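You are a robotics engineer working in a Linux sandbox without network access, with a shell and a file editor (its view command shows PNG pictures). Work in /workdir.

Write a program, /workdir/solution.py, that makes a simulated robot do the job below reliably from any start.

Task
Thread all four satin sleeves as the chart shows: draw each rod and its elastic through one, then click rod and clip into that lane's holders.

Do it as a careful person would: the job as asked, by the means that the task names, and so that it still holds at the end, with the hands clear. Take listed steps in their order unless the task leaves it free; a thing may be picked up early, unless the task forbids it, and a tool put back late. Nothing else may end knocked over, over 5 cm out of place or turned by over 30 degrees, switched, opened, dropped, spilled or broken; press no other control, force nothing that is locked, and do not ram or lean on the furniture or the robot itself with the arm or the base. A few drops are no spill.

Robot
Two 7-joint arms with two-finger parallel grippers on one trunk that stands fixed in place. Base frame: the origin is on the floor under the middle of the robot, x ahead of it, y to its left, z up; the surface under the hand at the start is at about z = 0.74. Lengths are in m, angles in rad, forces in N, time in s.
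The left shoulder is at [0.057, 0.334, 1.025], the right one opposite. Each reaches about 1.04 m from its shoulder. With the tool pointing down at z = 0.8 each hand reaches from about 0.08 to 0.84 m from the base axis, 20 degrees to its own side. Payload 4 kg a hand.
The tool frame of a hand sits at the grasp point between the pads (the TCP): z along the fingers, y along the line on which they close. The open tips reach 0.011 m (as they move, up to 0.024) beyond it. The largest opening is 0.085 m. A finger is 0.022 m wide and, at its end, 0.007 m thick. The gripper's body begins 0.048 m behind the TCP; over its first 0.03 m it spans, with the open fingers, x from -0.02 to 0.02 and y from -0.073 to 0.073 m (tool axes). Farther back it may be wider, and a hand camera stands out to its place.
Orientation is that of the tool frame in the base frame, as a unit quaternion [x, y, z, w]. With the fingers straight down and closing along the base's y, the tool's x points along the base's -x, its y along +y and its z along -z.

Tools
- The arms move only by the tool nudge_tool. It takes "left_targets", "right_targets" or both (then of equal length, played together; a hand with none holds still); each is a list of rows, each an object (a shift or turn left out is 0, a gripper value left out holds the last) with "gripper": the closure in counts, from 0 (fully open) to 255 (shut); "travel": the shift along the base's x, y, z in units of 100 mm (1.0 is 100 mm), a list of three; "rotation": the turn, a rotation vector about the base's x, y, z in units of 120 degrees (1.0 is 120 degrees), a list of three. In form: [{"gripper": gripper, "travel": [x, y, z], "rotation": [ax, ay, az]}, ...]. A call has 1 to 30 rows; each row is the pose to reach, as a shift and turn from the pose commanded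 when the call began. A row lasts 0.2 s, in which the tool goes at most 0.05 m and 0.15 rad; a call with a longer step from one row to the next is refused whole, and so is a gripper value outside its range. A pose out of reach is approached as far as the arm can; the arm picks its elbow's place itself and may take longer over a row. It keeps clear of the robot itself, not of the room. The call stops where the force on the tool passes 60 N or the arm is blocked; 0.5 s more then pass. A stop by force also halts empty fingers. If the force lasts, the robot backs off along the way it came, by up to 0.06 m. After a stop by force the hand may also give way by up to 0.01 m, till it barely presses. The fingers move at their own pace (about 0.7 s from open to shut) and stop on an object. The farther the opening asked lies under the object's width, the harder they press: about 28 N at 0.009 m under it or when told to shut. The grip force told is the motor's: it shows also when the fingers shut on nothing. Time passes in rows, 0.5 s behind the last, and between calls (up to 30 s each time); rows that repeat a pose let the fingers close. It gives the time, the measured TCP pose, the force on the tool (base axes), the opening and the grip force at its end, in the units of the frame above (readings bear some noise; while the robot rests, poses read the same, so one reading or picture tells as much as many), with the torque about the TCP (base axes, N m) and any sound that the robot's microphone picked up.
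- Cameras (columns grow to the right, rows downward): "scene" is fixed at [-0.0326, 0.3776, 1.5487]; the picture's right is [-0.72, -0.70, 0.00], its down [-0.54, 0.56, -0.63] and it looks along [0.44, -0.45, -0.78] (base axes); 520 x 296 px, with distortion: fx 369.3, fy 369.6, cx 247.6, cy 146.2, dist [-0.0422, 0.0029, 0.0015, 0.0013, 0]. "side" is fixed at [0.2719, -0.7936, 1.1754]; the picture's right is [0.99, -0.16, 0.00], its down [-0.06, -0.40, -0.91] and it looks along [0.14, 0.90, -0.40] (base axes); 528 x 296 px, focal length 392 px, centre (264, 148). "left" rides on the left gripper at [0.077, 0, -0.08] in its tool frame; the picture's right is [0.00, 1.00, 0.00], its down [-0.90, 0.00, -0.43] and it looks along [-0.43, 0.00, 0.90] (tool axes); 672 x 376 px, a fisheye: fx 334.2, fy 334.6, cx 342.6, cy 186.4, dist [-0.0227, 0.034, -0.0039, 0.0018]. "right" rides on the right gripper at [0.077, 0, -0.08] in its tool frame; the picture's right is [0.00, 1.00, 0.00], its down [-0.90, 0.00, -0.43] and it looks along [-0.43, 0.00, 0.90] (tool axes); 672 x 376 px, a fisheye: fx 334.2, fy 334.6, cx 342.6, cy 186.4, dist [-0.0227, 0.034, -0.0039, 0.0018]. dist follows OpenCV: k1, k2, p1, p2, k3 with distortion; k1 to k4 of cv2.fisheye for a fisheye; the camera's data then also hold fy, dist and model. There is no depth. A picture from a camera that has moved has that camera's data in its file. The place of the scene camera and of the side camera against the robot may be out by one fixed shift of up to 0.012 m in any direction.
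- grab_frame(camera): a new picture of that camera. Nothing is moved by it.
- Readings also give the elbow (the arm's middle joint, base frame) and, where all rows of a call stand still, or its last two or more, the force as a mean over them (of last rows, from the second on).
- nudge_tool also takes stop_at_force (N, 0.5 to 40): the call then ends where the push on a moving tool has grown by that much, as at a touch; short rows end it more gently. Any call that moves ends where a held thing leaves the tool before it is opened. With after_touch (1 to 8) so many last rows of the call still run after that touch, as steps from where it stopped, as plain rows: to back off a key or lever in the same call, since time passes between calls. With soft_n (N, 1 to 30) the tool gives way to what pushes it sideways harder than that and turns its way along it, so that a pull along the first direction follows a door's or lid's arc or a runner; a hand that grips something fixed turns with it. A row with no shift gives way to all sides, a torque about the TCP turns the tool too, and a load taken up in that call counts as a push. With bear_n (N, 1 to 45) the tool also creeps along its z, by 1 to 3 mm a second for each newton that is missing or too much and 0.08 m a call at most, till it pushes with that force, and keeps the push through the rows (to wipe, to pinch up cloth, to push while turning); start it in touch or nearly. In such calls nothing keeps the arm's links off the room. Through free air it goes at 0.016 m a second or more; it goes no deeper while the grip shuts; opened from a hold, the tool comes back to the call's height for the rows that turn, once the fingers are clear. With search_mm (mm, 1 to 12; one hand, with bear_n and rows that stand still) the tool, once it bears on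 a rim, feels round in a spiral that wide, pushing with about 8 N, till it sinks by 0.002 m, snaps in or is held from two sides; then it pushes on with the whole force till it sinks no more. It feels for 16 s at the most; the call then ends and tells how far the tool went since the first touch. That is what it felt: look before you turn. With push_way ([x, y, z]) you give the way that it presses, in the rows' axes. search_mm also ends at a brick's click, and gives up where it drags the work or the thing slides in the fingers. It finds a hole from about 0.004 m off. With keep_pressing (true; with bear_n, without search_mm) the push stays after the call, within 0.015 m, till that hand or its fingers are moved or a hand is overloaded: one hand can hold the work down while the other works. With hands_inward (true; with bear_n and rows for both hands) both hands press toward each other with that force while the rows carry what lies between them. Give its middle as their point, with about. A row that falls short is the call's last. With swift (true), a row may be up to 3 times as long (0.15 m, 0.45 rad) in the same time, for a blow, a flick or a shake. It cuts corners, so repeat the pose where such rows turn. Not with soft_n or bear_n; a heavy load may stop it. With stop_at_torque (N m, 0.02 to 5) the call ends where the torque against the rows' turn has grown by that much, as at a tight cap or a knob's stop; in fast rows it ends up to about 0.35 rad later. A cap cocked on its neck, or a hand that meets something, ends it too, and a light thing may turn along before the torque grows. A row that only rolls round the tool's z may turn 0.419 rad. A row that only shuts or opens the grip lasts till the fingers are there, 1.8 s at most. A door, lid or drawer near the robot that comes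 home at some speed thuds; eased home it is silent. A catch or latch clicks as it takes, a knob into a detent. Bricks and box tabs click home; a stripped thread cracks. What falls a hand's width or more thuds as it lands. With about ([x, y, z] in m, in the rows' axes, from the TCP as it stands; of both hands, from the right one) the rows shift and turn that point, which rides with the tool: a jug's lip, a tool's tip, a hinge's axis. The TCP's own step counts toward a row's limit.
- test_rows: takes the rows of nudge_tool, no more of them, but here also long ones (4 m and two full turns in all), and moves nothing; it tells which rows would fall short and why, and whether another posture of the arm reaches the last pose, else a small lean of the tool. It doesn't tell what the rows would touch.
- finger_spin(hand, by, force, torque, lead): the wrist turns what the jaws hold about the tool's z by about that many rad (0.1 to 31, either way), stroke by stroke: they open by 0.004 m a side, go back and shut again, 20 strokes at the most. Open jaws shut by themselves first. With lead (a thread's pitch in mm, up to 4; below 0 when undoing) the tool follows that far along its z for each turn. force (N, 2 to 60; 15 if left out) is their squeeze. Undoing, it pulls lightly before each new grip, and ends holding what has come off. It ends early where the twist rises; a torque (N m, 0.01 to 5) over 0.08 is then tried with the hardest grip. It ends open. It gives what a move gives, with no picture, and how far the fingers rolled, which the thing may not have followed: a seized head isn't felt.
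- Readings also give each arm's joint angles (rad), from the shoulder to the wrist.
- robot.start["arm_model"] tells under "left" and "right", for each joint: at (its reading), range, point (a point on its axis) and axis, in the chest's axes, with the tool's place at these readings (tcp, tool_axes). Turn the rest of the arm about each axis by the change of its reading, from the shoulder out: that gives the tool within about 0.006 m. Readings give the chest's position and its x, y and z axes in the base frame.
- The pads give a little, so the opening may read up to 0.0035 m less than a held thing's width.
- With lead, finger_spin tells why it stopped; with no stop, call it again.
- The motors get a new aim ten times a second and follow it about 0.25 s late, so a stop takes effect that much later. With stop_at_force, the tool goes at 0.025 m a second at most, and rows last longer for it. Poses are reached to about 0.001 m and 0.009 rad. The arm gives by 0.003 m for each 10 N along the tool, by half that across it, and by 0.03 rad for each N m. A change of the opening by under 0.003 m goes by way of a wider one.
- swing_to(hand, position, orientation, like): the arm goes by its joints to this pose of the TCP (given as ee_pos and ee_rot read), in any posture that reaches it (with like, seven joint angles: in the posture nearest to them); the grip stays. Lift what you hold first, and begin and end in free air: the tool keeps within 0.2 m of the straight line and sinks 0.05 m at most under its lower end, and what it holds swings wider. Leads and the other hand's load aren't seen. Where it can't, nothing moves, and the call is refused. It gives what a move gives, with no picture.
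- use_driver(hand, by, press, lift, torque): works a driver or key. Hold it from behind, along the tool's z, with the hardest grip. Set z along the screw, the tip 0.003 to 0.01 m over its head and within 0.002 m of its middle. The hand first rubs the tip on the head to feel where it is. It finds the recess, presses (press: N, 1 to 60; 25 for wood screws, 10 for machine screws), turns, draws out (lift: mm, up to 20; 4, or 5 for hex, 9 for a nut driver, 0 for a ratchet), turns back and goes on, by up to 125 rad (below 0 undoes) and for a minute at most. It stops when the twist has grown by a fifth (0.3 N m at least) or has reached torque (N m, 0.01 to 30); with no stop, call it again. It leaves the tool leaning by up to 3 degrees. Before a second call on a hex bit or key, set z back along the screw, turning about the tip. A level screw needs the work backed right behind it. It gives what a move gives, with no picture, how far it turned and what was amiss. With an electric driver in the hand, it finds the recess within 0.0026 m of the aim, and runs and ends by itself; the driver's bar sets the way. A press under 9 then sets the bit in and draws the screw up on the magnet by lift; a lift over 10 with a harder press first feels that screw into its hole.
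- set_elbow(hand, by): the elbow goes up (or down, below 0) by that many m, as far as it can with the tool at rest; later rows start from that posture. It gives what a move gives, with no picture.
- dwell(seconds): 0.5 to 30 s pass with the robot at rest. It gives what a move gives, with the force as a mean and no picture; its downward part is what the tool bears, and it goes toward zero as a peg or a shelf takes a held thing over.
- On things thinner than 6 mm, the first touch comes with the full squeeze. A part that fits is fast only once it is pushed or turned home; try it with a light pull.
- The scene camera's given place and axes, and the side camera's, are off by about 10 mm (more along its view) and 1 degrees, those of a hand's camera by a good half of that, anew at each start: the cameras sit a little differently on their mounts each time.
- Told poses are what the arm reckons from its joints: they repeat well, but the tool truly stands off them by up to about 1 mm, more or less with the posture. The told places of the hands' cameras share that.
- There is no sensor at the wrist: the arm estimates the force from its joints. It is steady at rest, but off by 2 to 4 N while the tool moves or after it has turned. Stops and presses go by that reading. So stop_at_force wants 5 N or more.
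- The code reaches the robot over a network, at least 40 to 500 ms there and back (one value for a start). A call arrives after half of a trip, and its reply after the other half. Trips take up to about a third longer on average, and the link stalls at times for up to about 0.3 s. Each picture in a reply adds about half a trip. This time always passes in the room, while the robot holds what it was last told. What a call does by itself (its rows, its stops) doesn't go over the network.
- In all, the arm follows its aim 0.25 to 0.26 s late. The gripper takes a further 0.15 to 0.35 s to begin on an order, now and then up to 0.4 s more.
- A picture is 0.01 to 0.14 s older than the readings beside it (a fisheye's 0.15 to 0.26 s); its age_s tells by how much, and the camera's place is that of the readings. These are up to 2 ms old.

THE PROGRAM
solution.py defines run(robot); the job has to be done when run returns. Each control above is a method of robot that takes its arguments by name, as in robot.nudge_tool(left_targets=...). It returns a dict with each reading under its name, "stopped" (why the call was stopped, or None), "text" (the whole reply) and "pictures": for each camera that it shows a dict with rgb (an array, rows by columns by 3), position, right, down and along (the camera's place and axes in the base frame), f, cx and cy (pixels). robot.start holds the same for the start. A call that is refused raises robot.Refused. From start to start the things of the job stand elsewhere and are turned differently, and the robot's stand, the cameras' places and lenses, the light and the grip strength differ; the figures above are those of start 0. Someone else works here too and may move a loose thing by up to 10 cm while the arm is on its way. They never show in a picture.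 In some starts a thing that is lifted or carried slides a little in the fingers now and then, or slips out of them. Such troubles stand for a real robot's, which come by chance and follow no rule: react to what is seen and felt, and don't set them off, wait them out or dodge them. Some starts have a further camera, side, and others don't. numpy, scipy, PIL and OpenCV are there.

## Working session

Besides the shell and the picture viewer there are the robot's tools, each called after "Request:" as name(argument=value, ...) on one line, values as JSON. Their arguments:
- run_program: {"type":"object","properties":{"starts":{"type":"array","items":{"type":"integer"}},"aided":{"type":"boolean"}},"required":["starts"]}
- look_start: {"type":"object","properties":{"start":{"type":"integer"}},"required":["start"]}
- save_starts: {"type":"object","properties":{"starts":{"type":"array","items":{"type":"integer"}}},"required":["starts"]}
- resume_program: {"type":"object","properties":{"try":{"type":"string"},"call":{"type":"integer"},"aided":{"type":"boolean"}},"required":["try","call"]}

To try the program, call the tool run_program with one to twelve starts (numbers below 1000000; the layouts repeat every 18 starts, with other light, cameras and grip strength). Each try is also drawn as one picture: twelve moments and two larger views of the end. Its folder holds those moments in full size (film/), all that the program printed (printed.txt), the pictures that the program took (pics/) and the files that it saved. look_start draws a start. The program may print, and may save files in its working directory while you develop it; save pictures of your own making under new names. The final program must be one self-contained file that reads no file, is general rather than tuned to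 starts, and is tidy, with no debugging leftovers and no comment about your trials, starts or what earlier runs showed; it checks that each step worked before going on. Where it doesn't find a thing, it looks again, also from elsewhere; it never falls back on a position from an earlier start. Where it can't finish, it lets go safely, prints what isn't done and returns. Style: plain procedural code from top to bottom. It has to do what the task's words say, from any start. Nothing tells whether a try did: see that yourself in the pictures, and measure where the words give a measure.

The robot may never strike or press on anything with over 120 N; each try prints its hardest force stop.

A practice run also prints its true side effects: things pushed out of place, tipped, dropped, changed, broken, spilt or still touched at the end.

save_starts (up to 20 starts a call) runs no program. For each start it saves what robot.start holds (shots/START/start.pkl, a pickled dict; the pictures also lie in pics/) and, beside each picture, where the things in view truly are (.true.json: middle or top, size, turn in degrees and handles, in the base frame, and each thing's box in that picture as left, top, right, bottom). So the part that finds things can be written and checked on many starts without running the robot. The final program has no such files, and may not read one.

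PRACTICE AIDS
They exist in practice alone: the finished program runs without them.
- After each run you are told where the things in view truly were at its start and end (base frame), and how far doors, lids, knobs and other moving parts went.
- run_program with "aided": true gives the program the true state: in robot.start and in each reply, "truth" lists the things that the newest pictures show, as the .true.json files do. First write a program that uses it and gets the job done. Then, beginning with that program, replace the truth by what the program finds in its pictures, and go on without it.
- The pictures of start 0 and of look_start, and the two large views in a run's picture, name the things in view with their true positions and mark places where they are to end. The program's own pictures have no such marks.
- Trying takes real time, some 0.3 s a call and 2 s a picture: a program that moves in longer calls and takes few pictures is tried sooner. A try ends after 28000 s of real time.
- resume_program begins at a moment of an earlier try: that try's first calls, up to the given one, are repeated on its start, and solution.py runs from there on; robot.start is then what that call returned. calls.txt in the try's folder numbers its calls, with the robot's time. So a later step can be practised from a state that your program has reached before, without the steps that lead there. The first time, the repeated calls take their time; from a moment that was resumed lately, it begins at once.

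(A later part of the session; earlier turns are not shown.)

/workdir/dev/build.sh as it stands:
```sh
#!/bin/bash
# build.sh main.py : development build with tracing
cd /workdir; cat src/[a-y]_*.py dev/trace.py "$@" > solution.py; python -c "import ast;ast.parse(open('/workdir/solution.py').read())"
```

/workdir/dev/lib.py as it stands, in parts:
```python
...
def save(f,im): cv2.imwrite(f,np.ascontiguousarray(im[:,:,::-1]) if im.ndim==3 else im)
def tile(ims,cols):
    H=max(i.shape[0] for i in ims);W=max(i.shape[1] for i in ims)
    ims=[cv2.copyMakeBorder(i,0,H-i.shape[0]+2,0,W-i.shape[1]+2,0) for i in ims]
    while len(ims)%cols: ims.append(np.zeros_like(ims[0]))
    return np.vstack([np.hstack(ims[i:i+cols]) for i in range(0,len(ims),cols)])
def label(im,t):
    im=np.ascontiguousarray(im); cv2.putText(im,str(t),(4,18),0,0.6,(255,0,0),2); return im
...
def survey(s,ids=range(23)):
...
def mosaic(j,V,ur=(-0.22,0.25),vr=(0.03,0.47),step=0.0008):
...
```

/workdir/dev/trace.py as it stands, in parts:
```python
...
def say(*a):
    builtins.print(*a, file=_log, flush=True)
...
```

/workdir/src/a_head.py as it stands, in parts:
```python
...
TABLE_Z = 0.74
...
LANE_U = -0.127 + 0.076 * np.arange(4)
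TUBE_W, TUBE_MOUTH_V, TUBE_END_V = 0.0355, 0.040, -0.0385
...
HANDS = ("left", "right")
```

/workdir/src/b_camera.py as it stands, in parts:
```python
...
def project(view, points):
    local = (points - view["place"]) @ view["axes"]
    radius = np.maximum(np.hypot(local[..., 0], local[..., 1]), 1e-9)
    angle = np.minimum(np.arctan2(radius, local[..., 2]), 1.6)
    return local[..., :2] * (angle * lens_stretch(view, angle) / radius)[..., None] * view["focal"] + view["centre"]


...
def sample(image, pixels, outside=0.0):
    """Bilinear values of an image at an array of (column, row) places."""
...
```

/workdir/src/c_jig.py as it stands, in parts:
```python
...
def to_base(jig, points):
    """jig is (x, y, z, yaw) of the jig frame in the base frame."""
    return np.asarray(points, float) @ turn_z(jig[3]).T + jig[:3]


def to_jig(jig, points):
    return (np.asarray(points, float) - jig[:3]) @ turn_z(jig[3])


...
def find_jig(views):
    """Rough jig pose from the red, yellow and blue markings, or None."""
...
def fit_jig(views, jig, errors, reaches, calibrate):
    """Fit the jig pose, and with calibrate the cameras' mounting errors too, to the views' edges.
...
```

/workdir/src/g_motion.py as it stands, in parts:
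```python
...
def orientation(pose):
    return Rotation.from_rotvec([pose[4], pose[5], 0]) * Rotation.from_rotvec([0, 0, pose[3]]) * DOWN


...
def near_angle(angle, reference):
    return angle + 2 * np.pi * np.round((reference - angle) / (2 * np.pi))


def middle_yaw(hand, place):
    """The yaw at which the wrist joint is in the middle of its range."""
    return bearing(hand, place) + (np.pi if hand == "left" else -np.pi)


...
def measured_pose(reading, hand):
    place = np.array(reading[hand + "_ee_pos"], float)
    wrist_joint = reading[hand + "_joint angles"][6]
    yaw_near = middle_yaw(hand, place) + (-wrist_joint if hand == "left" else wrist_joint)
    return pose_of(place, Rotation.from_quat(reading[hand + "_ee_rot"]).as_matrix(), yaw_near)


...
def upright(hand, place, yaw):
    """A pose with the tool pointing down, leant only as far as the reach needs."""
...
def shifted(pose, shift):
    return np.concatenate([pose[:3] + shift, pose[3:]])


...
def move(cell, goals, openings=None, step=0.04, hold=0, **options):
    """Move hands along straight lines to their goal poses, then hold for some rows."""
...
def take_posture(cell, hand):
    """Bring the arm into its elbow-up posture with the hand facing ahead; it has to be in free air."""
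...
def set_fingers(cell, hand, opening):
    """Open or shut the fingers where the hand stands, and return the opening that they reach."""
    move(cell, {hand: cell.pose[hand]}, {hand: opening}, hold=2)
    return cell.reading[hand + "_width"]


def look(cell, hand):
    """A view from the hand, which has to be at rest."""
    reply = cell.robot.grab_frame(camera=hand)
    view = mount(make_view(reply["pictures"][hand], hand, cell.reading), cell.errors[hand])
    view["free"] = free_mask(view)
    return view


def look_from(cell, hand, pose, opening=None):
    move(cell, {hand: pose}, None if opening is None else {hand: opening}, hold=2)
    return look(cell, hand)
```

View /workdir/v/a.png

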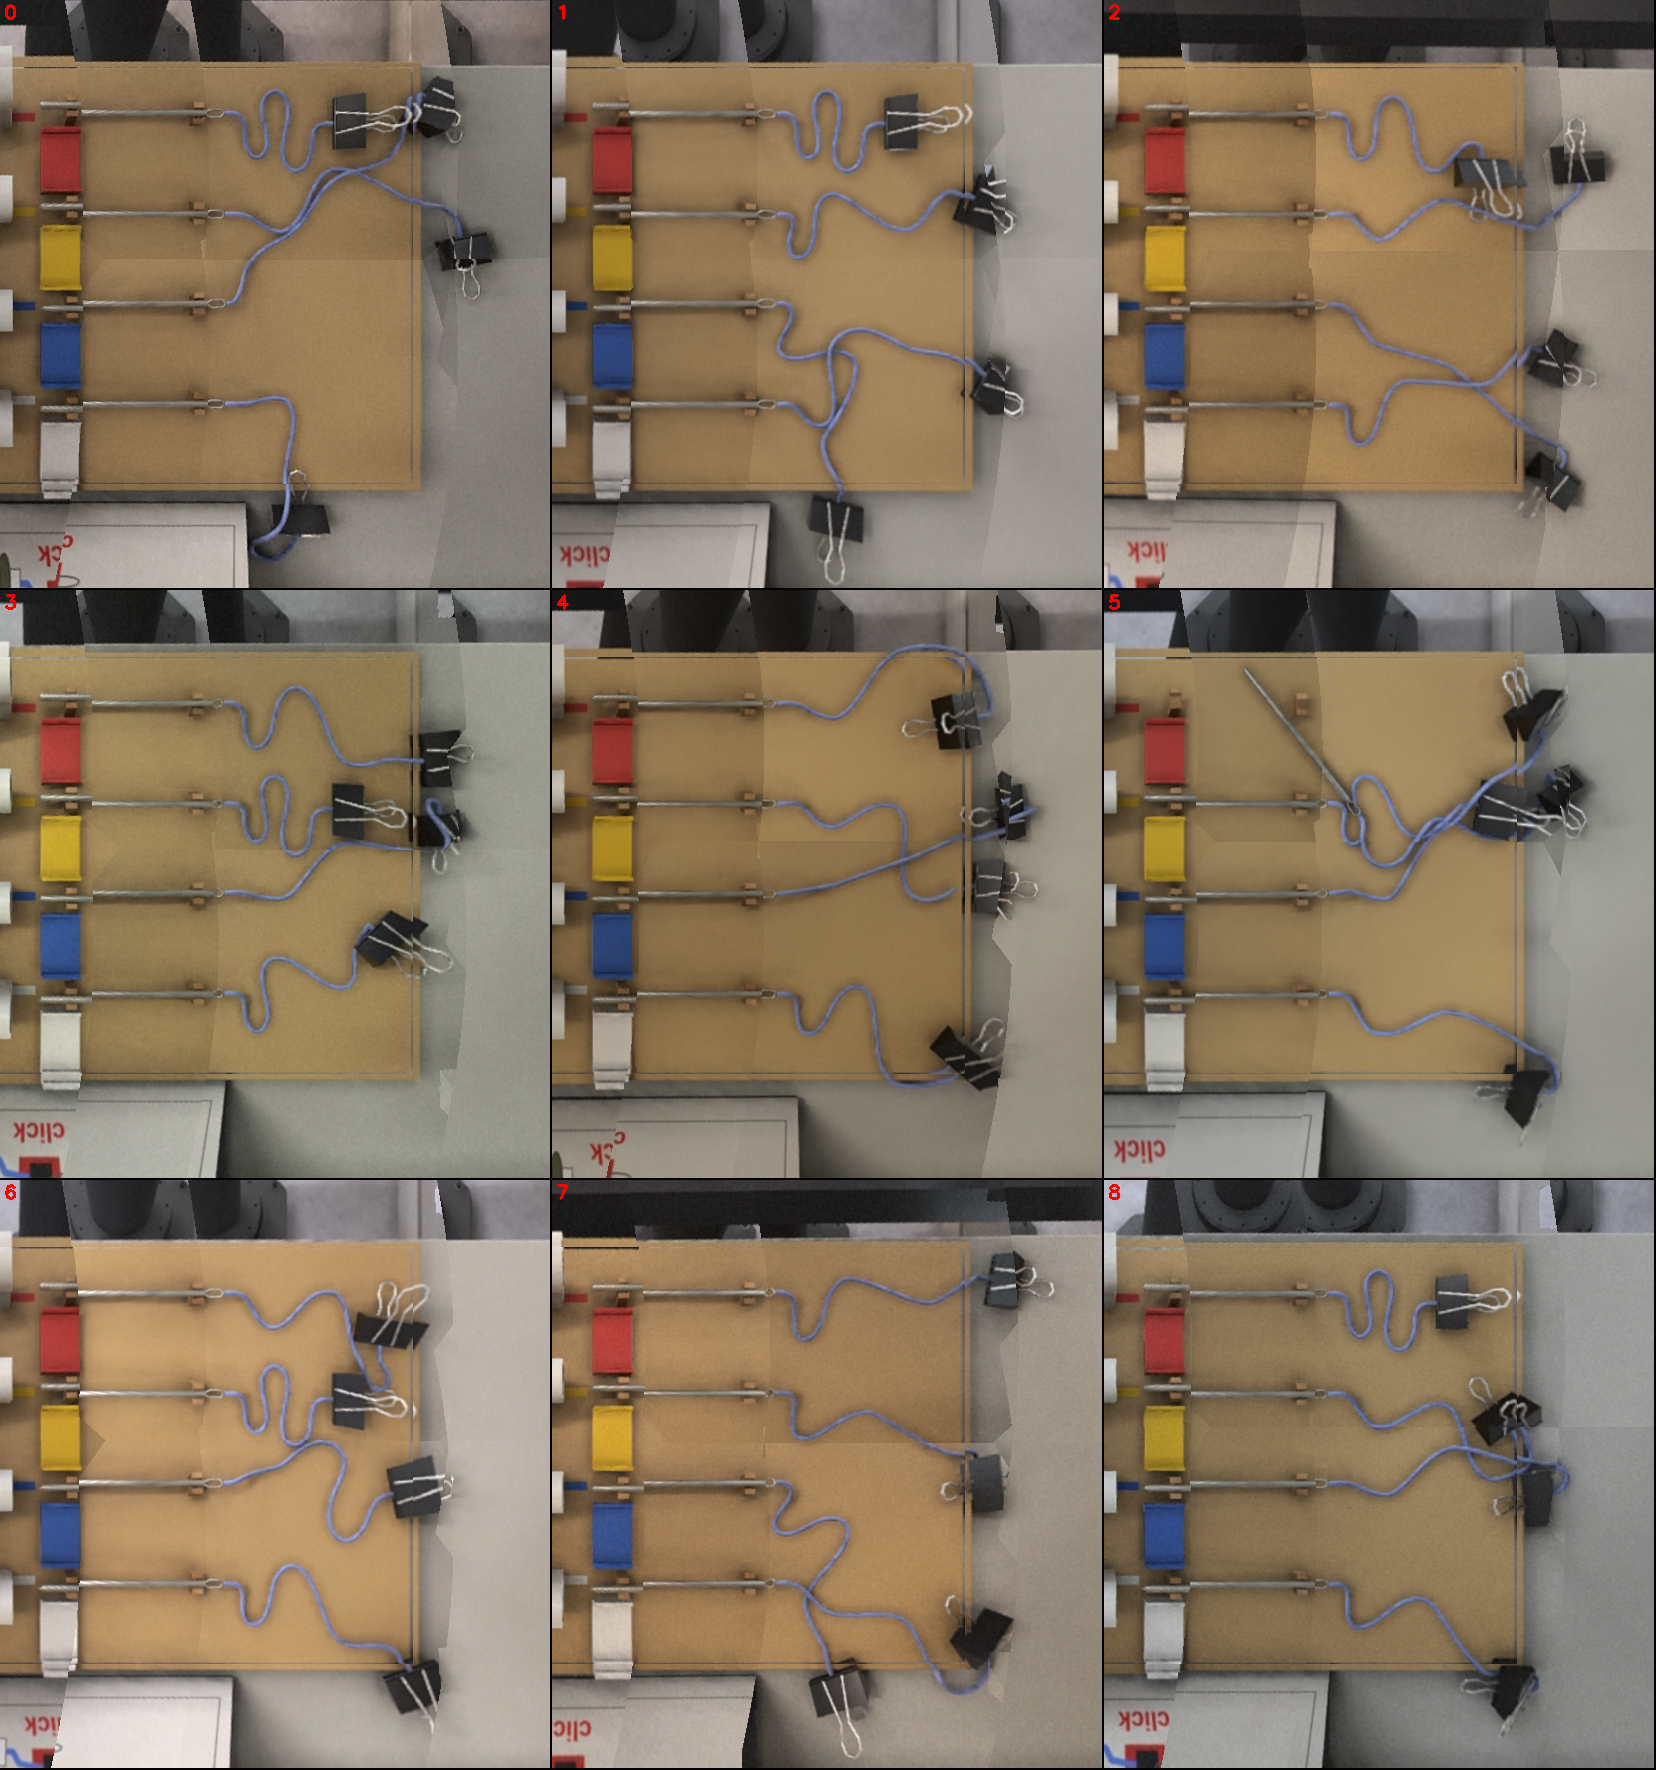

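View /workdir/v/b.png

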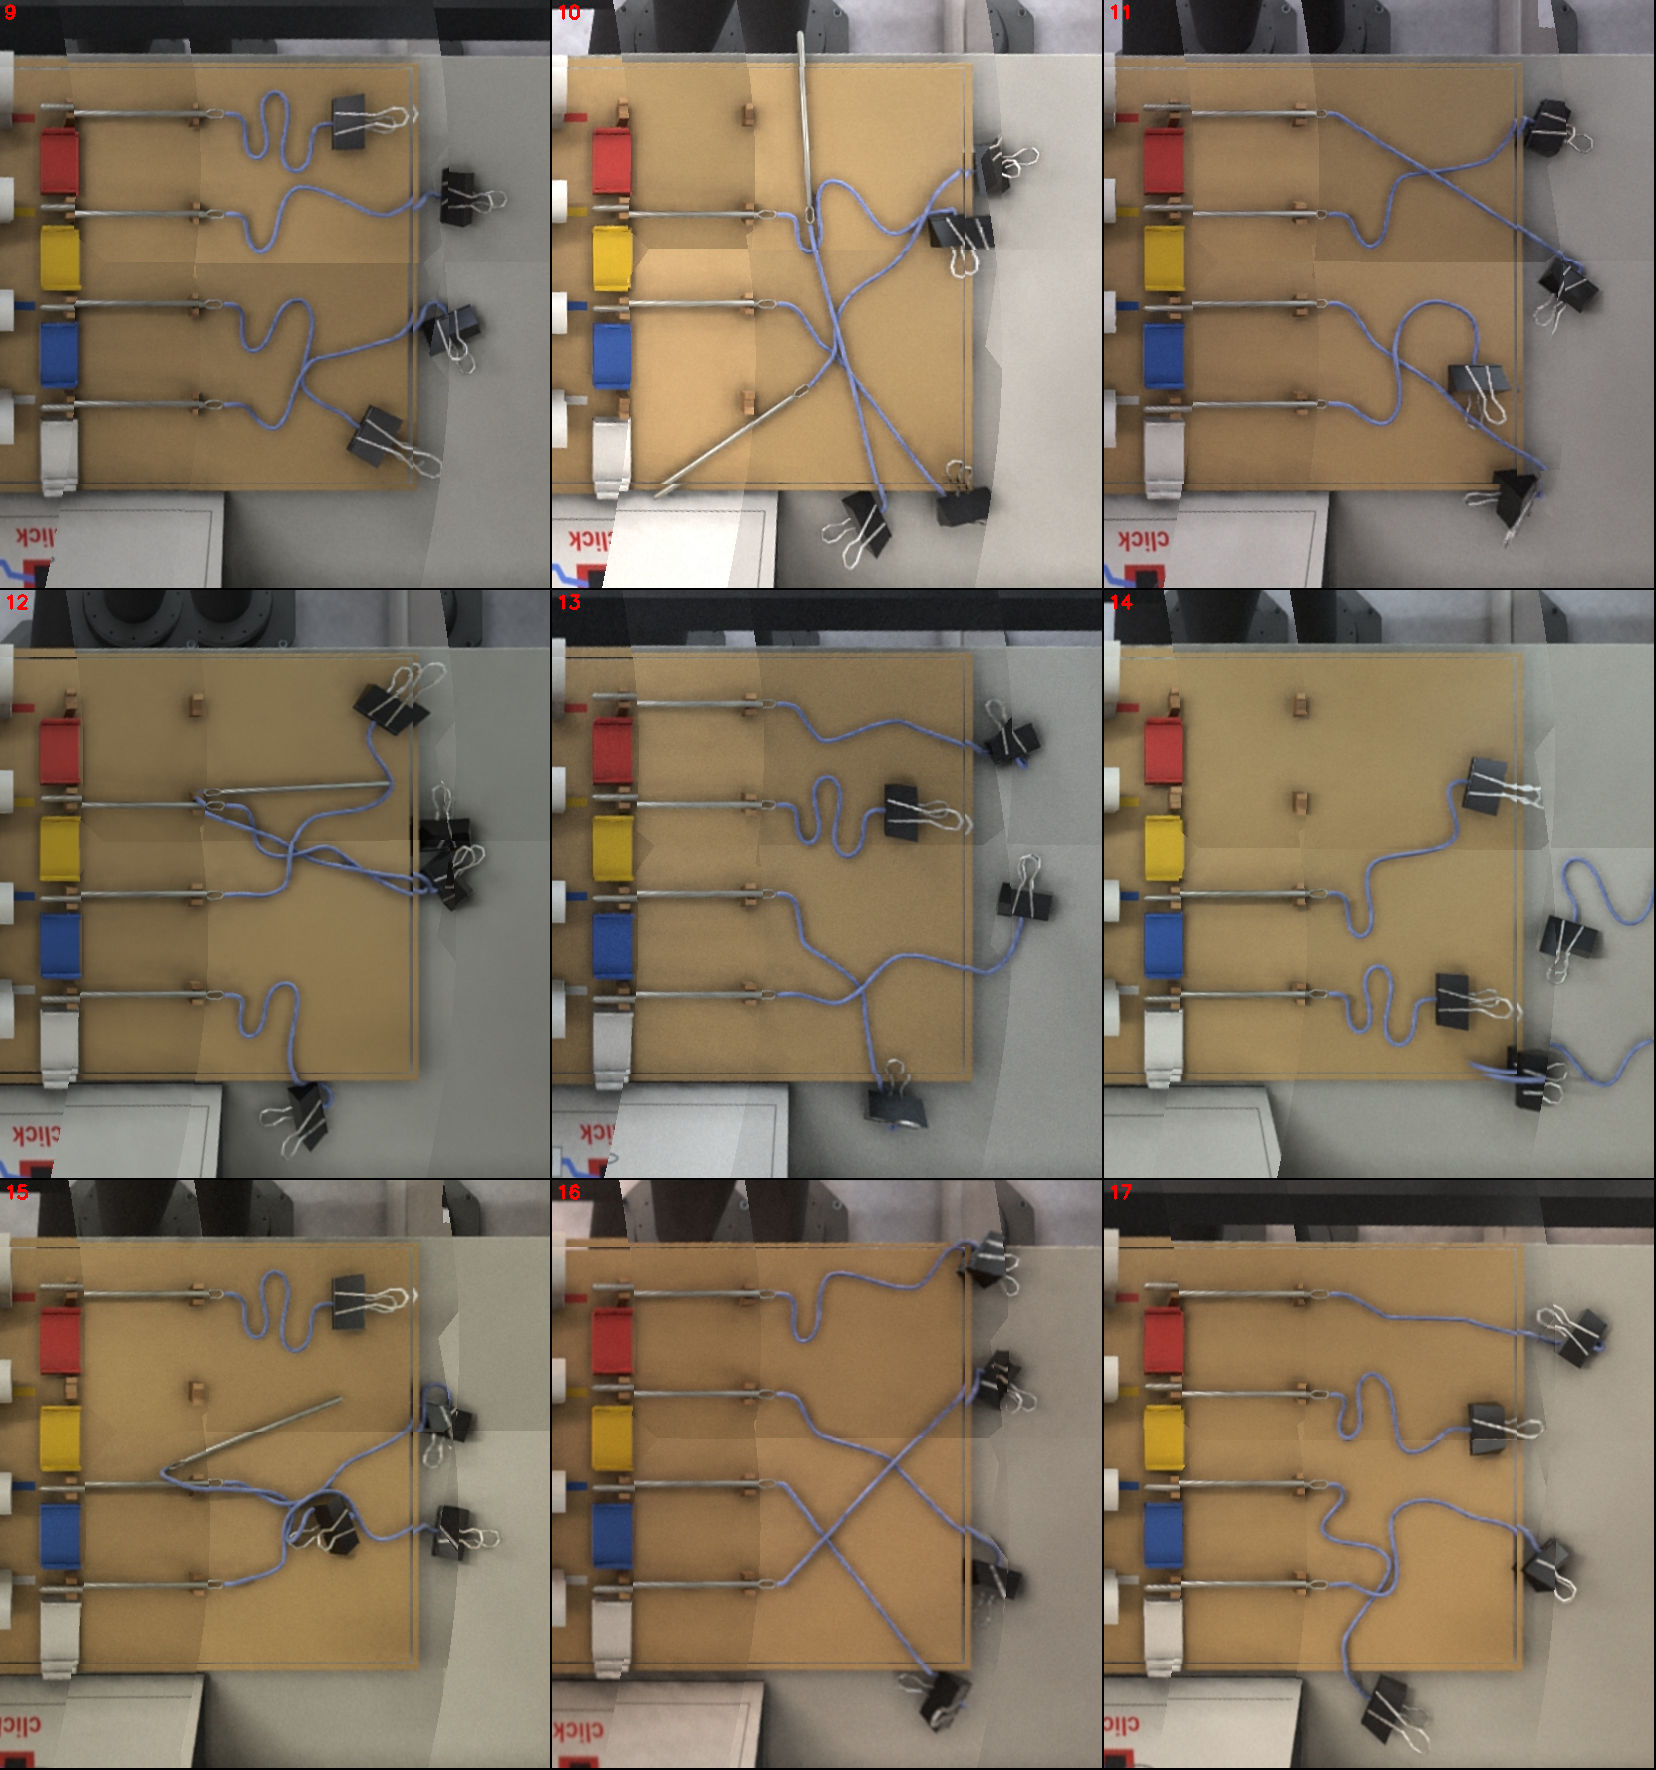

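```bash
cd /workdir; cat > dev/common.py <<'E'

def start_up(robot):
    cell = SimpleNamespace(robot=robot, reading=robot.start, jig=None, sounds="",
                           pose={hand: measured_pose(robot.start, hand) for hand in HANDS},
                           errors={hand: np.zeros(6) for hand in HANDS})
    goals = {}
    for hand, y in (("left", 0.22), ("right", -0.2)):
        goals[hand] = np.array([0.33, y, 1.08, near_angle(0, cell.pose[hand][3]), 0, 0])
    move(cell, goals, hold=2)
    for h in HANDS: take_posture(cell, h)
    move(cell, {h: cell.pose[h] for h in HANDS})
    views = [look(cell, h) for h in HANDS]
    jig = find_jig(views)
    jig, cell.errors, share = fit_jig(views, jig, cell.errors, (12, 6, 3), True); cell.jig = jig
    assert abs(jig[2]-0.752)<0.003 and share>0.5
    lefts = [(-0.03, 0.3, 0.22, 30), (-0.05, 0.3, 0.22, 180), (0, 0.30, 0.22, 90)] if cell.pose['left'][3] < 3 else [(0, 0.40, 0.27, 270), (-0.05, 0.3, 0.22, 180), (0, 0.30, 0.22, 90)]
    for l, r in zip(lefts, ((-0.03, -0.2, 0.2, -45), (0, -0.2, 0.15, -180), (0, -0.2, 0.15, -90))):
        move(cell, {"left": at(cell, "left", l[:3], l[3]), "right": at(cell, "right", r[:3], r[3])}, hold=2)
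        views += [look(cell, h) for h in HANDS]
    cell.jig, cell.errors, share = fit_jig(views, jig, {hand: np.zeros(6) for hand in HANDS}, (6, 3, 2), True)
    say('cal', cell.jig, share)
    return cell
def at(cell, hand, p, yaw):
    return upright(hand, to_base(cell.jig, p), cell.jig[3] + np.radians(yaw))
def truth(cell, name):
    r = cell.robot.grab_frame(camera='scene'); t = r['truth']; t = t['things'] if isinstance(t, dict) else t
    return [x for x in t if x['name'] == name]
def report(cell, tag):
    r = cell.robot.grab_frame(camera='scene'); t = r['truth']; t = t['things'] if isinstance(t, dict) else t
    say(tag, [(x['name'][-4:], (to_jig(cell.jig, x['centre']) * 1000).round().astype(int).tolist(), x['yaw'], x['tilt']) for x in t if x['name'] in ('jig rod', 'stop clip')])
E
cat > dev/drag.py <<'E'

def run(robot):
    cell = start_up(robot); jig = cell.jig
    for lane in range(4):
        u = LANE_U[lane]
        view = look_from(cell, 'left', at(cell, 'left', (0, 0.27, 0.24), 90))
        rods = [x for x in view['truth'] if x['name'] == 'jig rod' and to_jig(jig, x['centre'])[1] > 0]
        if len(rods) < 4 - lane: say('fewer rods', len(rods))
        if not rods: break
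        rod = min(rods, key=lambda x: np.linalg.norm(to_jig(jig, x['centre'])[:2] - [u, 0.135]))
        a = np.radians(rod['yaw']); d = np.array([np.cos(a), np.sin(a), 0]); c = np.array(rod['centre'])
        g = c - 0.033 * d
        yaw = near_angle(a + np.pi, middle_yaw('left', g)); work = np.pi / 2 + jig[3]
        if abs(yaw - middle_yaw('left', g)) > 2.6:
            yaw = near_angle(a, middle_yaw('left', g)); work += np.pi
        floor = TABLE_Z + (0.012 if c[2] > 0.752 else 0)
        final = upright('left', to_base(jig, (u, 0.05, 0.05)), work)
        lean = Rotation.from_rotvec([0, 0, yaw - work]).apply([final[4], final[5], 0])[:2]
        grasp = np.array([*g, yaw, *lean]); axis = orientation(grasp).apply([0, 0, 1])
        depth = min(0.0157, c[2] - floor + 0.0005 + 0) if False else max(0.0157, 0.0245 - (c[2] - floor) + 0.011 * np.hypot(*lean))
        grasp[:3] -= axis * depth
        move(cell, {'left': shifted(grasp, [0, 0, 0.1])}, {'left': 0.025})
        move(cell, {'left': shifted(grasp, [0, 0, 0.012])}); move(cell, {'left': grasp}, stop_at_force=8)
        say('width', set_fingers(cell, 'left', 0))
        def hold_at(v, w): 
            p = final.copy(); p[:3] = to_base(jig, (u, v, w)) - orientation(final).apply([0, 0, 1]) * depth; return p
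        loose = np.linalg.norm(to_jig(jig, c)[:2] - [u, 0.135]) > 0.01
        if loose:
            move(cell, {'left': shifted(grasp, [0, 0, 0.07])})
            move(cell, {'left': hold_at(0.168, 0.08)}, step=0.02)
        move(cell, {'left': hold_at(0.168, TUBE_W)}, step=0.02)
        move(cell, {'left': hold_at(0.054, TUBE_W)}, stop_at_force=8)
        set_fingers(cell, 'left', 0.02)
        move(cell, {'left': hold_at(0.068, 0.030)}); say('width', set_fingers(cell, 'left', 0))
        move(cell, {'left': hold_at(0.054, 0.033)}, stop_at_force=8)
        set_fingers(cell, 'left', 0.02)
        move(cell, {'left': shifted(cell.pose['left'], [0, 0, 0.1])})
        move(cell, {'left': at(cell, 'left', (0, 0.27, 0.16), 90), 'right': at(cell, 'right', (u, -0.054, 0.1), -90)}, {'left': 0.085, 'right': 0.025}, hold=2)
        look(cell, 'right'); look(cell, 'left'); report(cell, 'inserted')
        move(cell, {'right': at(cell, 'right', (u, -0.054, 0.06), -90)}); move(cell, {'right': at(cell, 'right', (u, -0.054, 0.048), -90)}, stop_at_force=8)
        say('width', set_fingers(cell, 'right', 0))
        move(cell, {'right': at(cell, 'right', (u, -0.058, 0.052), -90)})
        for v in (-0.12, -0.16, -0.2, -0.2365):
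            move(cell, {'right': at(cell, 'right', (u, v, 0.052), -90)}, step=0.01, hold=2); look(cell, 'left'); report(cell, f'pull {v}')
        look(cell, 'right')
        move(cell, {'right': at(cell, 'right', (u, -0.2365, 0.034), -90)}, stop_at_force=10, hold=2); say('SOUND', cell.sounds)
        set_fingers(cell, 'right', 0.025)
        move(cell, {'right': at(cell, 'right', (u, -0.2365, 0.15), -90)}); report(cell, 'end')
    look_from(cell, 'left', at(cell, 'left', (0, 0.27, 0.24), 90))
E
dev/build.sh dev/common.py dev/drag.py
```

```text
(no output)
```

Request:
run_program(starts=[0,16,10], aided=true)

```text
start 0: the program ran to its end; ended at 226 s after 172 calls; force stops 0; side effects: none; picture: runs/012_start0/film.png
truly, at the start (base frame, m): elastic cord middle [0.305, 0.106, 0.755]; stop clip middle [0.298, 0.175, 0.771], turned -90.0 degrees; jig rod middle [0.292, -0.011, 0.766], turned -90.0 degrees; elastic cord middle [0.361, 0.16, 0.753]; stop clip middle [0.412, 0.257, 0.759], turned -169.0 degrees; jig rod middle [0.368, -0.011, 0.766], turned -90.0 degrees; elastic cord middle [0.361, 0.141, 0.757]; stop clip middle [0.295, 0.238, 0.765], turned -129.0 degrees; jig rod middle [0.444, -0.009, 0.767], turned -90.0 degrees; elastic cord middle [0.581, 0.102, 0.754]; stop clip middle [0.605, 0.121, 0.766], turned -1.0 degrees; jig rod middle [0.52, -0.011, 0.766], turned -90.0 degrees; threading jig middle [0.419, -0.146, 0.773], turned -90.0 degrees; threading chart middle [0.647, -0.13, 0.886], turned -90.0 degrees
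truly, at the end (base frame, m): elastic cord middle [0.295, -0.076, 0.77]; stop clip middle [0.299, 0.068, 0.771], turned -90.0 degrees; jig rod middle [0.292, -0.261, 0.769], turned -90.0 degrees; elastic cord middle [0.405, 0.101, 0.753]; stop clip middle [0.383, 0.239, 0.759], turned -90.0 degrees; jig rod middle [0.381, -0.068, 0.772], turned -105.0 degrees; elastic cord middle [0.436, -0.122, 0.776]; stop clip middle [0.394, 0.011, 0.775], turned -32.0 degrees; jig rod middle [0.444, -0.318, 0.77], turned -90.0 degrees; elastic cord middle [0.541, -0.1, 0.771]; stop clip middle [0.615, 0.005, 0.762], turned -170.0 degrees; jig rod middle [0.521, -0.258, 0.765], turned -91.0 degrees; threading chart middle [0.643, -0.211, 0.886], turned -87.0 degrees; threading jig middle [0.419, -0.146, 0.773], turned -90.0 degrees

start 16: the program ran to its end; ended at 205 s after 174 calls; force stops 0; side effects: none; picture: runs/012_start16/film.png
truly, at the start (base frame, m): elastic cord middle [0.288, 0.104, 0.755]; stop clip middle [0.271, 0.217, 0.764], turned -130.0 degrees; jig rod middle [0.293, -0.036, 0.766], turned -90.0 degrees; elastic cord middle [0.434, 0.131, 0.754]; stop clip middle [0.531, 0.21, 0.759], turned 163.0 degrees; jig rod middle [0.369, -0.035, 0.766], turned -90.0 degrees; elastic cord middle [0.534, 0.117, 0.754]; stop clip middle [0.609, 0.162, 0.762], turned 68.0 degrees; jig rod middle [0.445, -0.035, 0.766], turned -90.0 degrees; elastic cord middle [0.435, 0.125, 0.757]; stop clip middle [0.366, 0.224, 0.759], turned -124.0 degrees; jig rod middle [0.521, -0.034, 0.766], turned -90.0 degrees; threading chart middle [0.647, -0.18, 0.886], turned -90.0 degrees; threading jig middle [0.421, -0.17, 0.773], turned -90.0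 degrees
truly, at the end (base frame, m): elastic cord middle [0.287, -0.149, 0.773]; stop clip middle [0.261, -0.009, 0.771], turned -74.0 degrees; jig rod middle [0.294, -0.343, 0.77], turned -90.0 degrees; elastic cord middle [0.376, -0.151, 0.773]; stop clip middle [0.4, -0.011, 0.771], turned -107.0 degrees; jig rod middle [0.371, -0.345, 0.771], turned -90.0 degrees; elastic cord middle [0.431, -0.16, 0.772]; stop clip middle [0.421, -0.082, 0.78], turned 150.0 degrees; jig rod middle [0.447, -0.344, 0.771], turned -90.0 degrees; elastic cord middle [0.445, 0.112, 0.754]; stop clip middle [0.364, 0.214, 0.759], turned -90.0 degrees; jig rod middle [0.526, -0.049, 0.768], turned -86.0 degrees; threading chart middle [0.647, -0.18, 0.886], turned -90.0 degrees; threading jig middle [0.421, -0.17, 0.773], turned -90.0 degrees

start 10: the program ran to its end; ended at 186 s after 178 calls; force stops 1, the hardest at 60 N; side effects: none; picture: runs/012_start10/film.png
truly, at the start (base frame, m): elastic cord middle [0.506, 0.086, 0.755]; stop clip middle [0.629, 0.089, 0.759], turned 116.0 degrees; jig rod middle [0.313, 0.052, 0.754], turned -177.0 degrees; elastic cord middle [0.382, 0.09, 0.755]; stop clip middle [0.405, 0.174, 0.771], turned -173.0 degrees; jig rod middle [0.378, -0.045, 0.766], turned -90.0 degrees; elastic cord middle [0.538, 0.109, 0.753]; stop clip middle [0.605, 0.175, 0.768], turned 12.0 degrees; jig rod middle [0.454, -0.045, 0.766], turned -90.0 degrees; elastic cord middle [0.421, 0.118, 0.755]; stop clip middle [0.338, 0.216, 0.748], turned -84.0 degrees; jig rod middle [0.56, -0.007, 0.754], turned -56.0 degrees; threading jig middle [0.429, -0.18, 0.773], turned -90.0 degrees; threading chart middle [0.647,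 -0.18, 0.886], turned -90.0 degrees
truly, at the end (base frame, m): elastic cord middle [0.552, -0.061, 0.771]; stop clip middle [0.627, 0.052, 0.764], turned -135.0 degrees; jig rod middle [0.407, -0.153, 0.77], turned -152.0 degrees; elastic cord middle [0.299, -0.252, 0.774]; stop clip middle [0.319, -0.197, 0.781], turned -106.0 degrees; jig rod middle [0.299, -0.426, 0.772], turned -92.0 degrees; elastic cord middle [0.478, -0.205, 0.787]; stop clip middle [0.547, -0.104, 0.762], turned -137.0 degrees; jig rod middle [0.45, -0.393, 0.78], turned -91.0 degrees; elastic cord middle [0.498, -0.094, 0.768]; stop clip middle [0.49, -0.013, 0.769], turned -126.0 degrees; jig rod middle [0.562, -0.117, 0.769], turned -45.0 degrees; threading jig middle [0.429, -0.257, 0.781], turned -91.0 degrees; threading chart middle [0.654, -0.181, 0.886], turned -90.0 degrees
```

```bash
cd /workdir; grep -vE "^   \. " runs/012_start16/log.txt | cut -c1-330 | sed "s/' rod'/R/g; s/'clip'/C/g" | head -36; grep -E "stopped|force " runs/012_start10/log.txt | cut -c1-260 | head
```

```text
cal [ 0.42073271 -0.17005326  0.75205938  0.00675469] 0.9013574660633484
width 0.0048
width 0.0053
inserted [(C, [-150, 349, 19], -88.0, 0), (R, [-128, 9, 30], -90.0, 36), (C, [113, 379, 7], 163.0, 0), (R, [-51, 135, 14], -90.0, 0), (C, [191, 331, 10], 68.0, 7), (R, [25, 135, 14], -90.0, 0), (C, [-52, 394, 7], -124.0, 0), (R, [101, 135, 14], -90.0, 0)]
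width 0.0048
pull -0.12 [(C, [-146, 283, 19], -90.0, 0), (R, [-129, -57, 35], -90.0, 50), (C, [113, 379, 7], 163.0, 0), (R, [-51, 135, 14], -90.0, 0), (C, [191, 331, 10], 68.0, 7), (R, [25, 135, 14], -90.0, 0), (C, [-52, 394, 7], -124.0, 0), (R, [101, 135, 14], -90.0, 0)]
pull -0.16 [(C, [-144, 244, 19], -90.0, 0), (R, [-128, -97, 35], -90.0, 50), (C, [113, 379, 7], 163.0, 0), (R, [-51, 135, 14], -90.0, 0), (C, [191, 331, 10], 68.0, 7), (R, [25, 135, 14], -90.0, 0), (C, [-52, 394, 7], -124.0, 0), (R, [101, 135, 14], -90.0, 0)]
pull -0.2 [(C, [-164, 196, 19], -50.0, 0), (R, [-128, -136, 35], -90.0, 49), (C, [113, 379, 7], 163.0, 0), (R, [-51, 135, 14], -90.0, 0), (C, [191, 331, 10], 68.0, 7), (R, [25, 135, 14], -90.0, 0), (C, [-52, 394, 7], -124.0, 0), (R, [101, 135, 14], -90.0, 0)]
pull -0.2365 [(C, [-159, 162, 19], -74.0, 0), (R, [-128, -173, 36], -90.0, 48), (C, [113, 379, 7], 163.0, 0), (R, [-51, 135, 14], -90.0, 0), (C, [191, 331, 10], 68.0, 7), (R, [25, 135, 14], -90.0, 0), (C, [-52, 394, 7], -124.0, 0), (R, [101, 135, 14], -90.0, 0)]
SOUND 
end [(C, [-159, 162, 19], -74.0, 0), (R, [-128, -172, 18], -90.0, 45), (C, [113, 379, 7], 163.0, 0), (R, [-51, 135, 14], -90.0, 0), (C, [191, 331, 10], 68.0, 7), (R, [25, 135, 14], -90.0, 0), (C, [-52, 394, 7], -124.0, 0), (R, [101, 135, 14], -90.0, 0)]
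width 0.0048
width 0.0053
inserted [(C, [-159, 162, 19], -74.0, 0), (R, [-128, -172, 18], -90.0, 45), (C, [-19, 346, 19], -102.0, 0), (R, [-51, 7, 30], -90.0, 6), (C, [191, 331, 10], 68.0, 7), (R, [25, 135, 14], -90.0, 0), (C, [-55, 392, 7], -113.0, 0), (R, [101, 135, 14], -89.0, 0)]
width 0.0048
pull -0.12 [(C, [-159, 162, 19], -74.0, 0), (R, [-128, -172, 18], -90.0, 45), (C, [-12, 278, 19], -121.0, 0), (R, [-51, -59, 35], -90.0, 4), (C, [191, 331, 10], 68.0, 7), (R, [25, 135, 14], -90.0, 0), (C, [-56, 384, 7], -90.0, 0), (R, [101, 135, 14], -89.0, 0)]
pull -0.16 [(C, [-159, 162, 19], -74.0, 0), (R, [-128, -172, 18], -90.0, 45), (C, [-20, 241, 19], -100.0, 0), (R, [-51, -99, 35], -90.0, 4), (C, [191, 331, 10], 68.0, 7), (R, [25, 135, 14], -90.0, 0), (C, [-56, 384, 7], -90.0, 0), (R, [101, 135, 14], -89.0, 0)]
pull -0.2 [(C, [-159, 162, 19], -74.0, 0), (R, [-128, -172, 18], -90.0, 45), (C, [-13, 194, 19], -134.0, 0), (R, [-51, -139, 34], -90.0, 4), (C, [191, 331, 10], 68.0, 7), (R, [25, 135, 14], -90.0, 0), (C, [-56, 384, 7], -90.0, 0), (R, [101, 135, 14], -89.0, 0)]
pull -0.2365 [(C, [-159, 162, 19], -74.0, 0), (R, [-128, -172, 18], -90.0, 45), (C, [-19, 161, 19], -107.0, 0), (R, [-51, -175, 35], -90.0, 4), (C, [191, 331, 10], 68.0, 7), (R, [25, 135, 14], -90.0, 0), (C, [-56, 384, 7], -90.0, 0), (R, [101, 135, 14], -89.0, 0)]
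SOUND heard: snap
end [(C, [-159, 162, 19], -74.0, 0), (R, [-128, -172, 18], -90.0, 45), (C, [-19, 161, 19], -107.0, 0), (R, [-51, -175, 19], -90.0, 0), (C, [191, 331, 10], 68.0, 7), (R, [25, 135, 14], -90.0, 0), (C, [-56, 384, 7], -90.0, 0), (R, [101, 135, 14], -89.0, 0)]
width 0.0048
width 0.0053
inserted [(C, [-159, 162, 19], -74.0, 0), (R, [-128, -172, 18], -90.0, 45), (C, [-19, 161, 19], -107.0, 0), (R, [-51, -175, 19], -90.0, 0), (C, [188, 211, 18], 73.0, 24), (R, [25, 9, 30], -91.0, 22), (C, [-56, 384, 7], -90.0, 0), (R, [101, 135, 14], -89.0, 0)]
width 0.0053
pull -0.12 [(C, [-159, 162, 19], -74.0, 0), (R, [-128, -172, 18], -90.0, 45), (C, [-19, 161, 19], -107.0, 0), (R, [-51, -175, 19], -90.0, 0), (C, [157, 199, 19], 145.0, 0), (R, [25, -58, 34], -90.0, 22), (C, [-56, 384, 7], -90.0, 0), (R, [101, 135, 14], -89.0, 0)]
pull -0.16 [(C, [-159, 162, 19], -74.0, 0), (R, [-128, -172, 18], -90.0, 45), (C, [-19, 161, 19], -107.0, 0), (R, [-51, -175, 19], -90.0, 0), (C, [133, 201, 19], -172.0, 0), (R, [25, -97, 34], -90.0, 22), (C, [-56, 384, 7], -90.0, 0), (R, [101, 135, 14], -89.0, 0)]
pull -0.2 [(C, [-159, 162, 19], -74.0, 0), (R, [-128, -172, 18], -90.0, 45), (C, [-19, 161, 19], -107.0, 0), (R, [-51, -175, 19], -90.0, 0), (C, [116, 212, 19], -107.0, 0), (R, [25, -136, 34], -90.0, 22), (C, [-56, 384, 7], -90.0, 0), (R, [97, 132, 16], -85.0, 90)]
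pull -0.2365 [(C, [-159, 162, 19], -74.0, 0), (R, [-128, -172, 18], -90.0, 45), (C, [-19, 161, 19], -107.0, 0), (R, [-51, -175, 19], -90.0, 0), (C, [115, 212, 20], -106.0, 0), (R, [25, -168, 34], -90.0, 22), (C, [-56, 384, 7], -90.0, 0), (R, [97, 132, 16], -85.0, 90)]
SOUND 
end [(C, [-159, 162, 19], -74.0, 0), (R, [-128, -172, 18], -90.0, 45), (C, [-20, 159, 19], -107.0, 0), (R, [-51, -175, 19], -90.0, 0), (C, [1, 88, 28], 150.0, 17), (R, [25, -174, 19], -90.0, 24), (C, [-54, 386, 7], -88.0, 0), (R, [-52, 93, 16], -39.0, 35)]
width 0.0048
width 0.0
inserted [(C, [-159, 162, 19], -74.0, 0), (R, [-128, -172, 18], -90.0, 45), (C, [-20, 159, 19], -107.0, 0), (R, [-51, -175, 19], -90.0, 0), (C, [1, 88, 28], 150.0, 17), (R, [25, -174, 19], -90.0, 25), (C, [-54, 384, 7], -90.0, 0), (R, [106, 120, 16], -86.0, 15)]
width 0.0
pull -0.12 [(C, [-159, 162, 19], -74.0, 0), (R, [-128, -172, 18], -90.0, 45), (C, [-20, 159, 19], -107.0, 0), (R, [-51, -175, 19], -90.0, 0), (C, [1, 88, 28], 150.0, 17), (R, [25, -174, 19], -90.0, 25), (C, [-54, 384, 7], -90.0, 0), (R, [106, 120, 16], -86.0, 15)]
   . 74.5 l [-0.0512, 0.1449, 0.0513] [90.0, 0.0, 0.0] F [-2.8, 2.6, -0.8] w 0.0048 q [0.7, 0.7, -0.2, 1.7, 0.2, 0.7, 0.5] el 0.05 stopped in row 1 (left hand): the force on the tool changed by as much as was asked; the commanded pose now lies on the row's lin
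   . 148.2 l [0.0936, 0.1544, 0.0349] [140.0, -0.0, -0.0] F [-0.9, -1.0, 1.7] w 0.0256 q [0.6, 0.9, -0.0, 1.3, 0.0, 0.9, 0.0] el 0.01 stopped in row 1 (left hand): the force on the tool changed by as much as was asked; the commanded pose now lies on the row's 
   . 150.6 l [0.108, 0.1627, 0.0595] [141.0, 1.0, -1.0] F [8.0, -1.8, 7.3] w 0.0 q [0.6, 0.9, -0.0, 1.3, 0.1, 1.0, 0.0] el 0.01 stopped in row 1 (left hand): the force on the tool passed its limit at 60 N (the readings are from after the stop); the commanded p
   . 155.7 l [0.0936, 0.1662, 0.0629] [90.0, 1.0, 1.0] F [-2.7, 4.0, 3.1] w 0.0 q [0.5, 0.9, -0.3, 1.3, 0.2, 1.0, 0.8] el 0.05 stopped in row 1 (left hand): the force on the tool changed by as much as was asked; the commanded pose now lies on the row's line, a
   . 162.1 l [0.1017, 0.0594, 0.0538] [90.0, -0.0, -0.0] F [0.8, 0.7, -1.0] w 0.0 q [0.7, 1.1, -0.2, 0.9, 0.2, 1.2, 0.7] el 0.04 stopped in row 1 (left hand): the force on the tool changed by as much as was asked; the commanded pose now lies on the row's line,
   . 181.4 r [0.1022, -0.2278, 0.0422] [-90.0, 1.0, 0.0] F [-1.2, 0.8, -0.6] w 0.0 q [-0.5, 0.8, -0.6, 1.7, 0.6, 0.8, 1.3] el -0.11 stopped in row 2 (right hand): the force on the tool changed by as much as was asked; the commanded pose now lies on the row's l
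```

View /workdir/runs/012_start16/film.png

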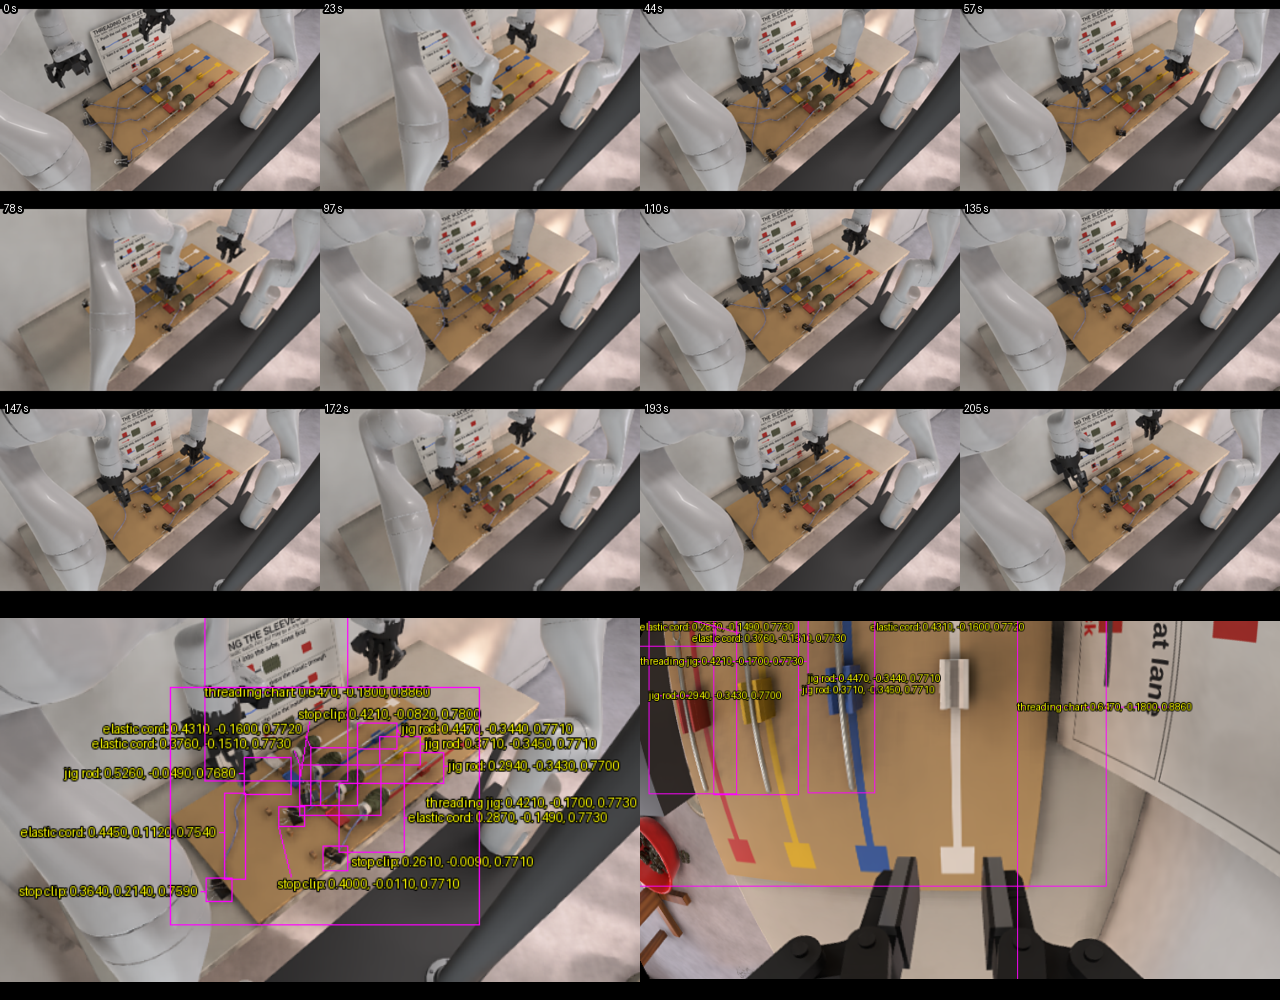

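```bash
cd /workdir; cat > /tmp/t.py <<'E'
exec(open('/workdir/dev/lib.py').read())
ims=[]
for s,u,v in ((0,-0.06,0.29),(1,0.09,0.25),(5,-0.04,0.29),(12,-0.01,0.27),(15,0.035,0.26),(8,0.0,0.34),(9,0.075,0.27),(17,0.08,0.25),(10,0.04,0.25)):
    j,V,T=survey(s,range(8,23))
    P=to_base(j,[u,v,0.002])
    def q(w):
        d=P-w['place']; ring=to_base(j,[[u+a,v+b,0] for a in(-.04,0,.04) for b in (-.06,0,.06)])
        return sample(w['free'],project(w,ring)).mean()**4*(-d[2])/np.linalg.norm(d)**3
    w=max(V,key=q)
    im=mosaic(j,[w],(u-0.06,u+0.06),(v-0.085,v+0.085),0.0003)
    ims.append(label(im,f"{s} v{w['id']}"))
save('v/a.png',tile(ims,3))
E
python /tmp/t.py
```

```text
(no output)
```

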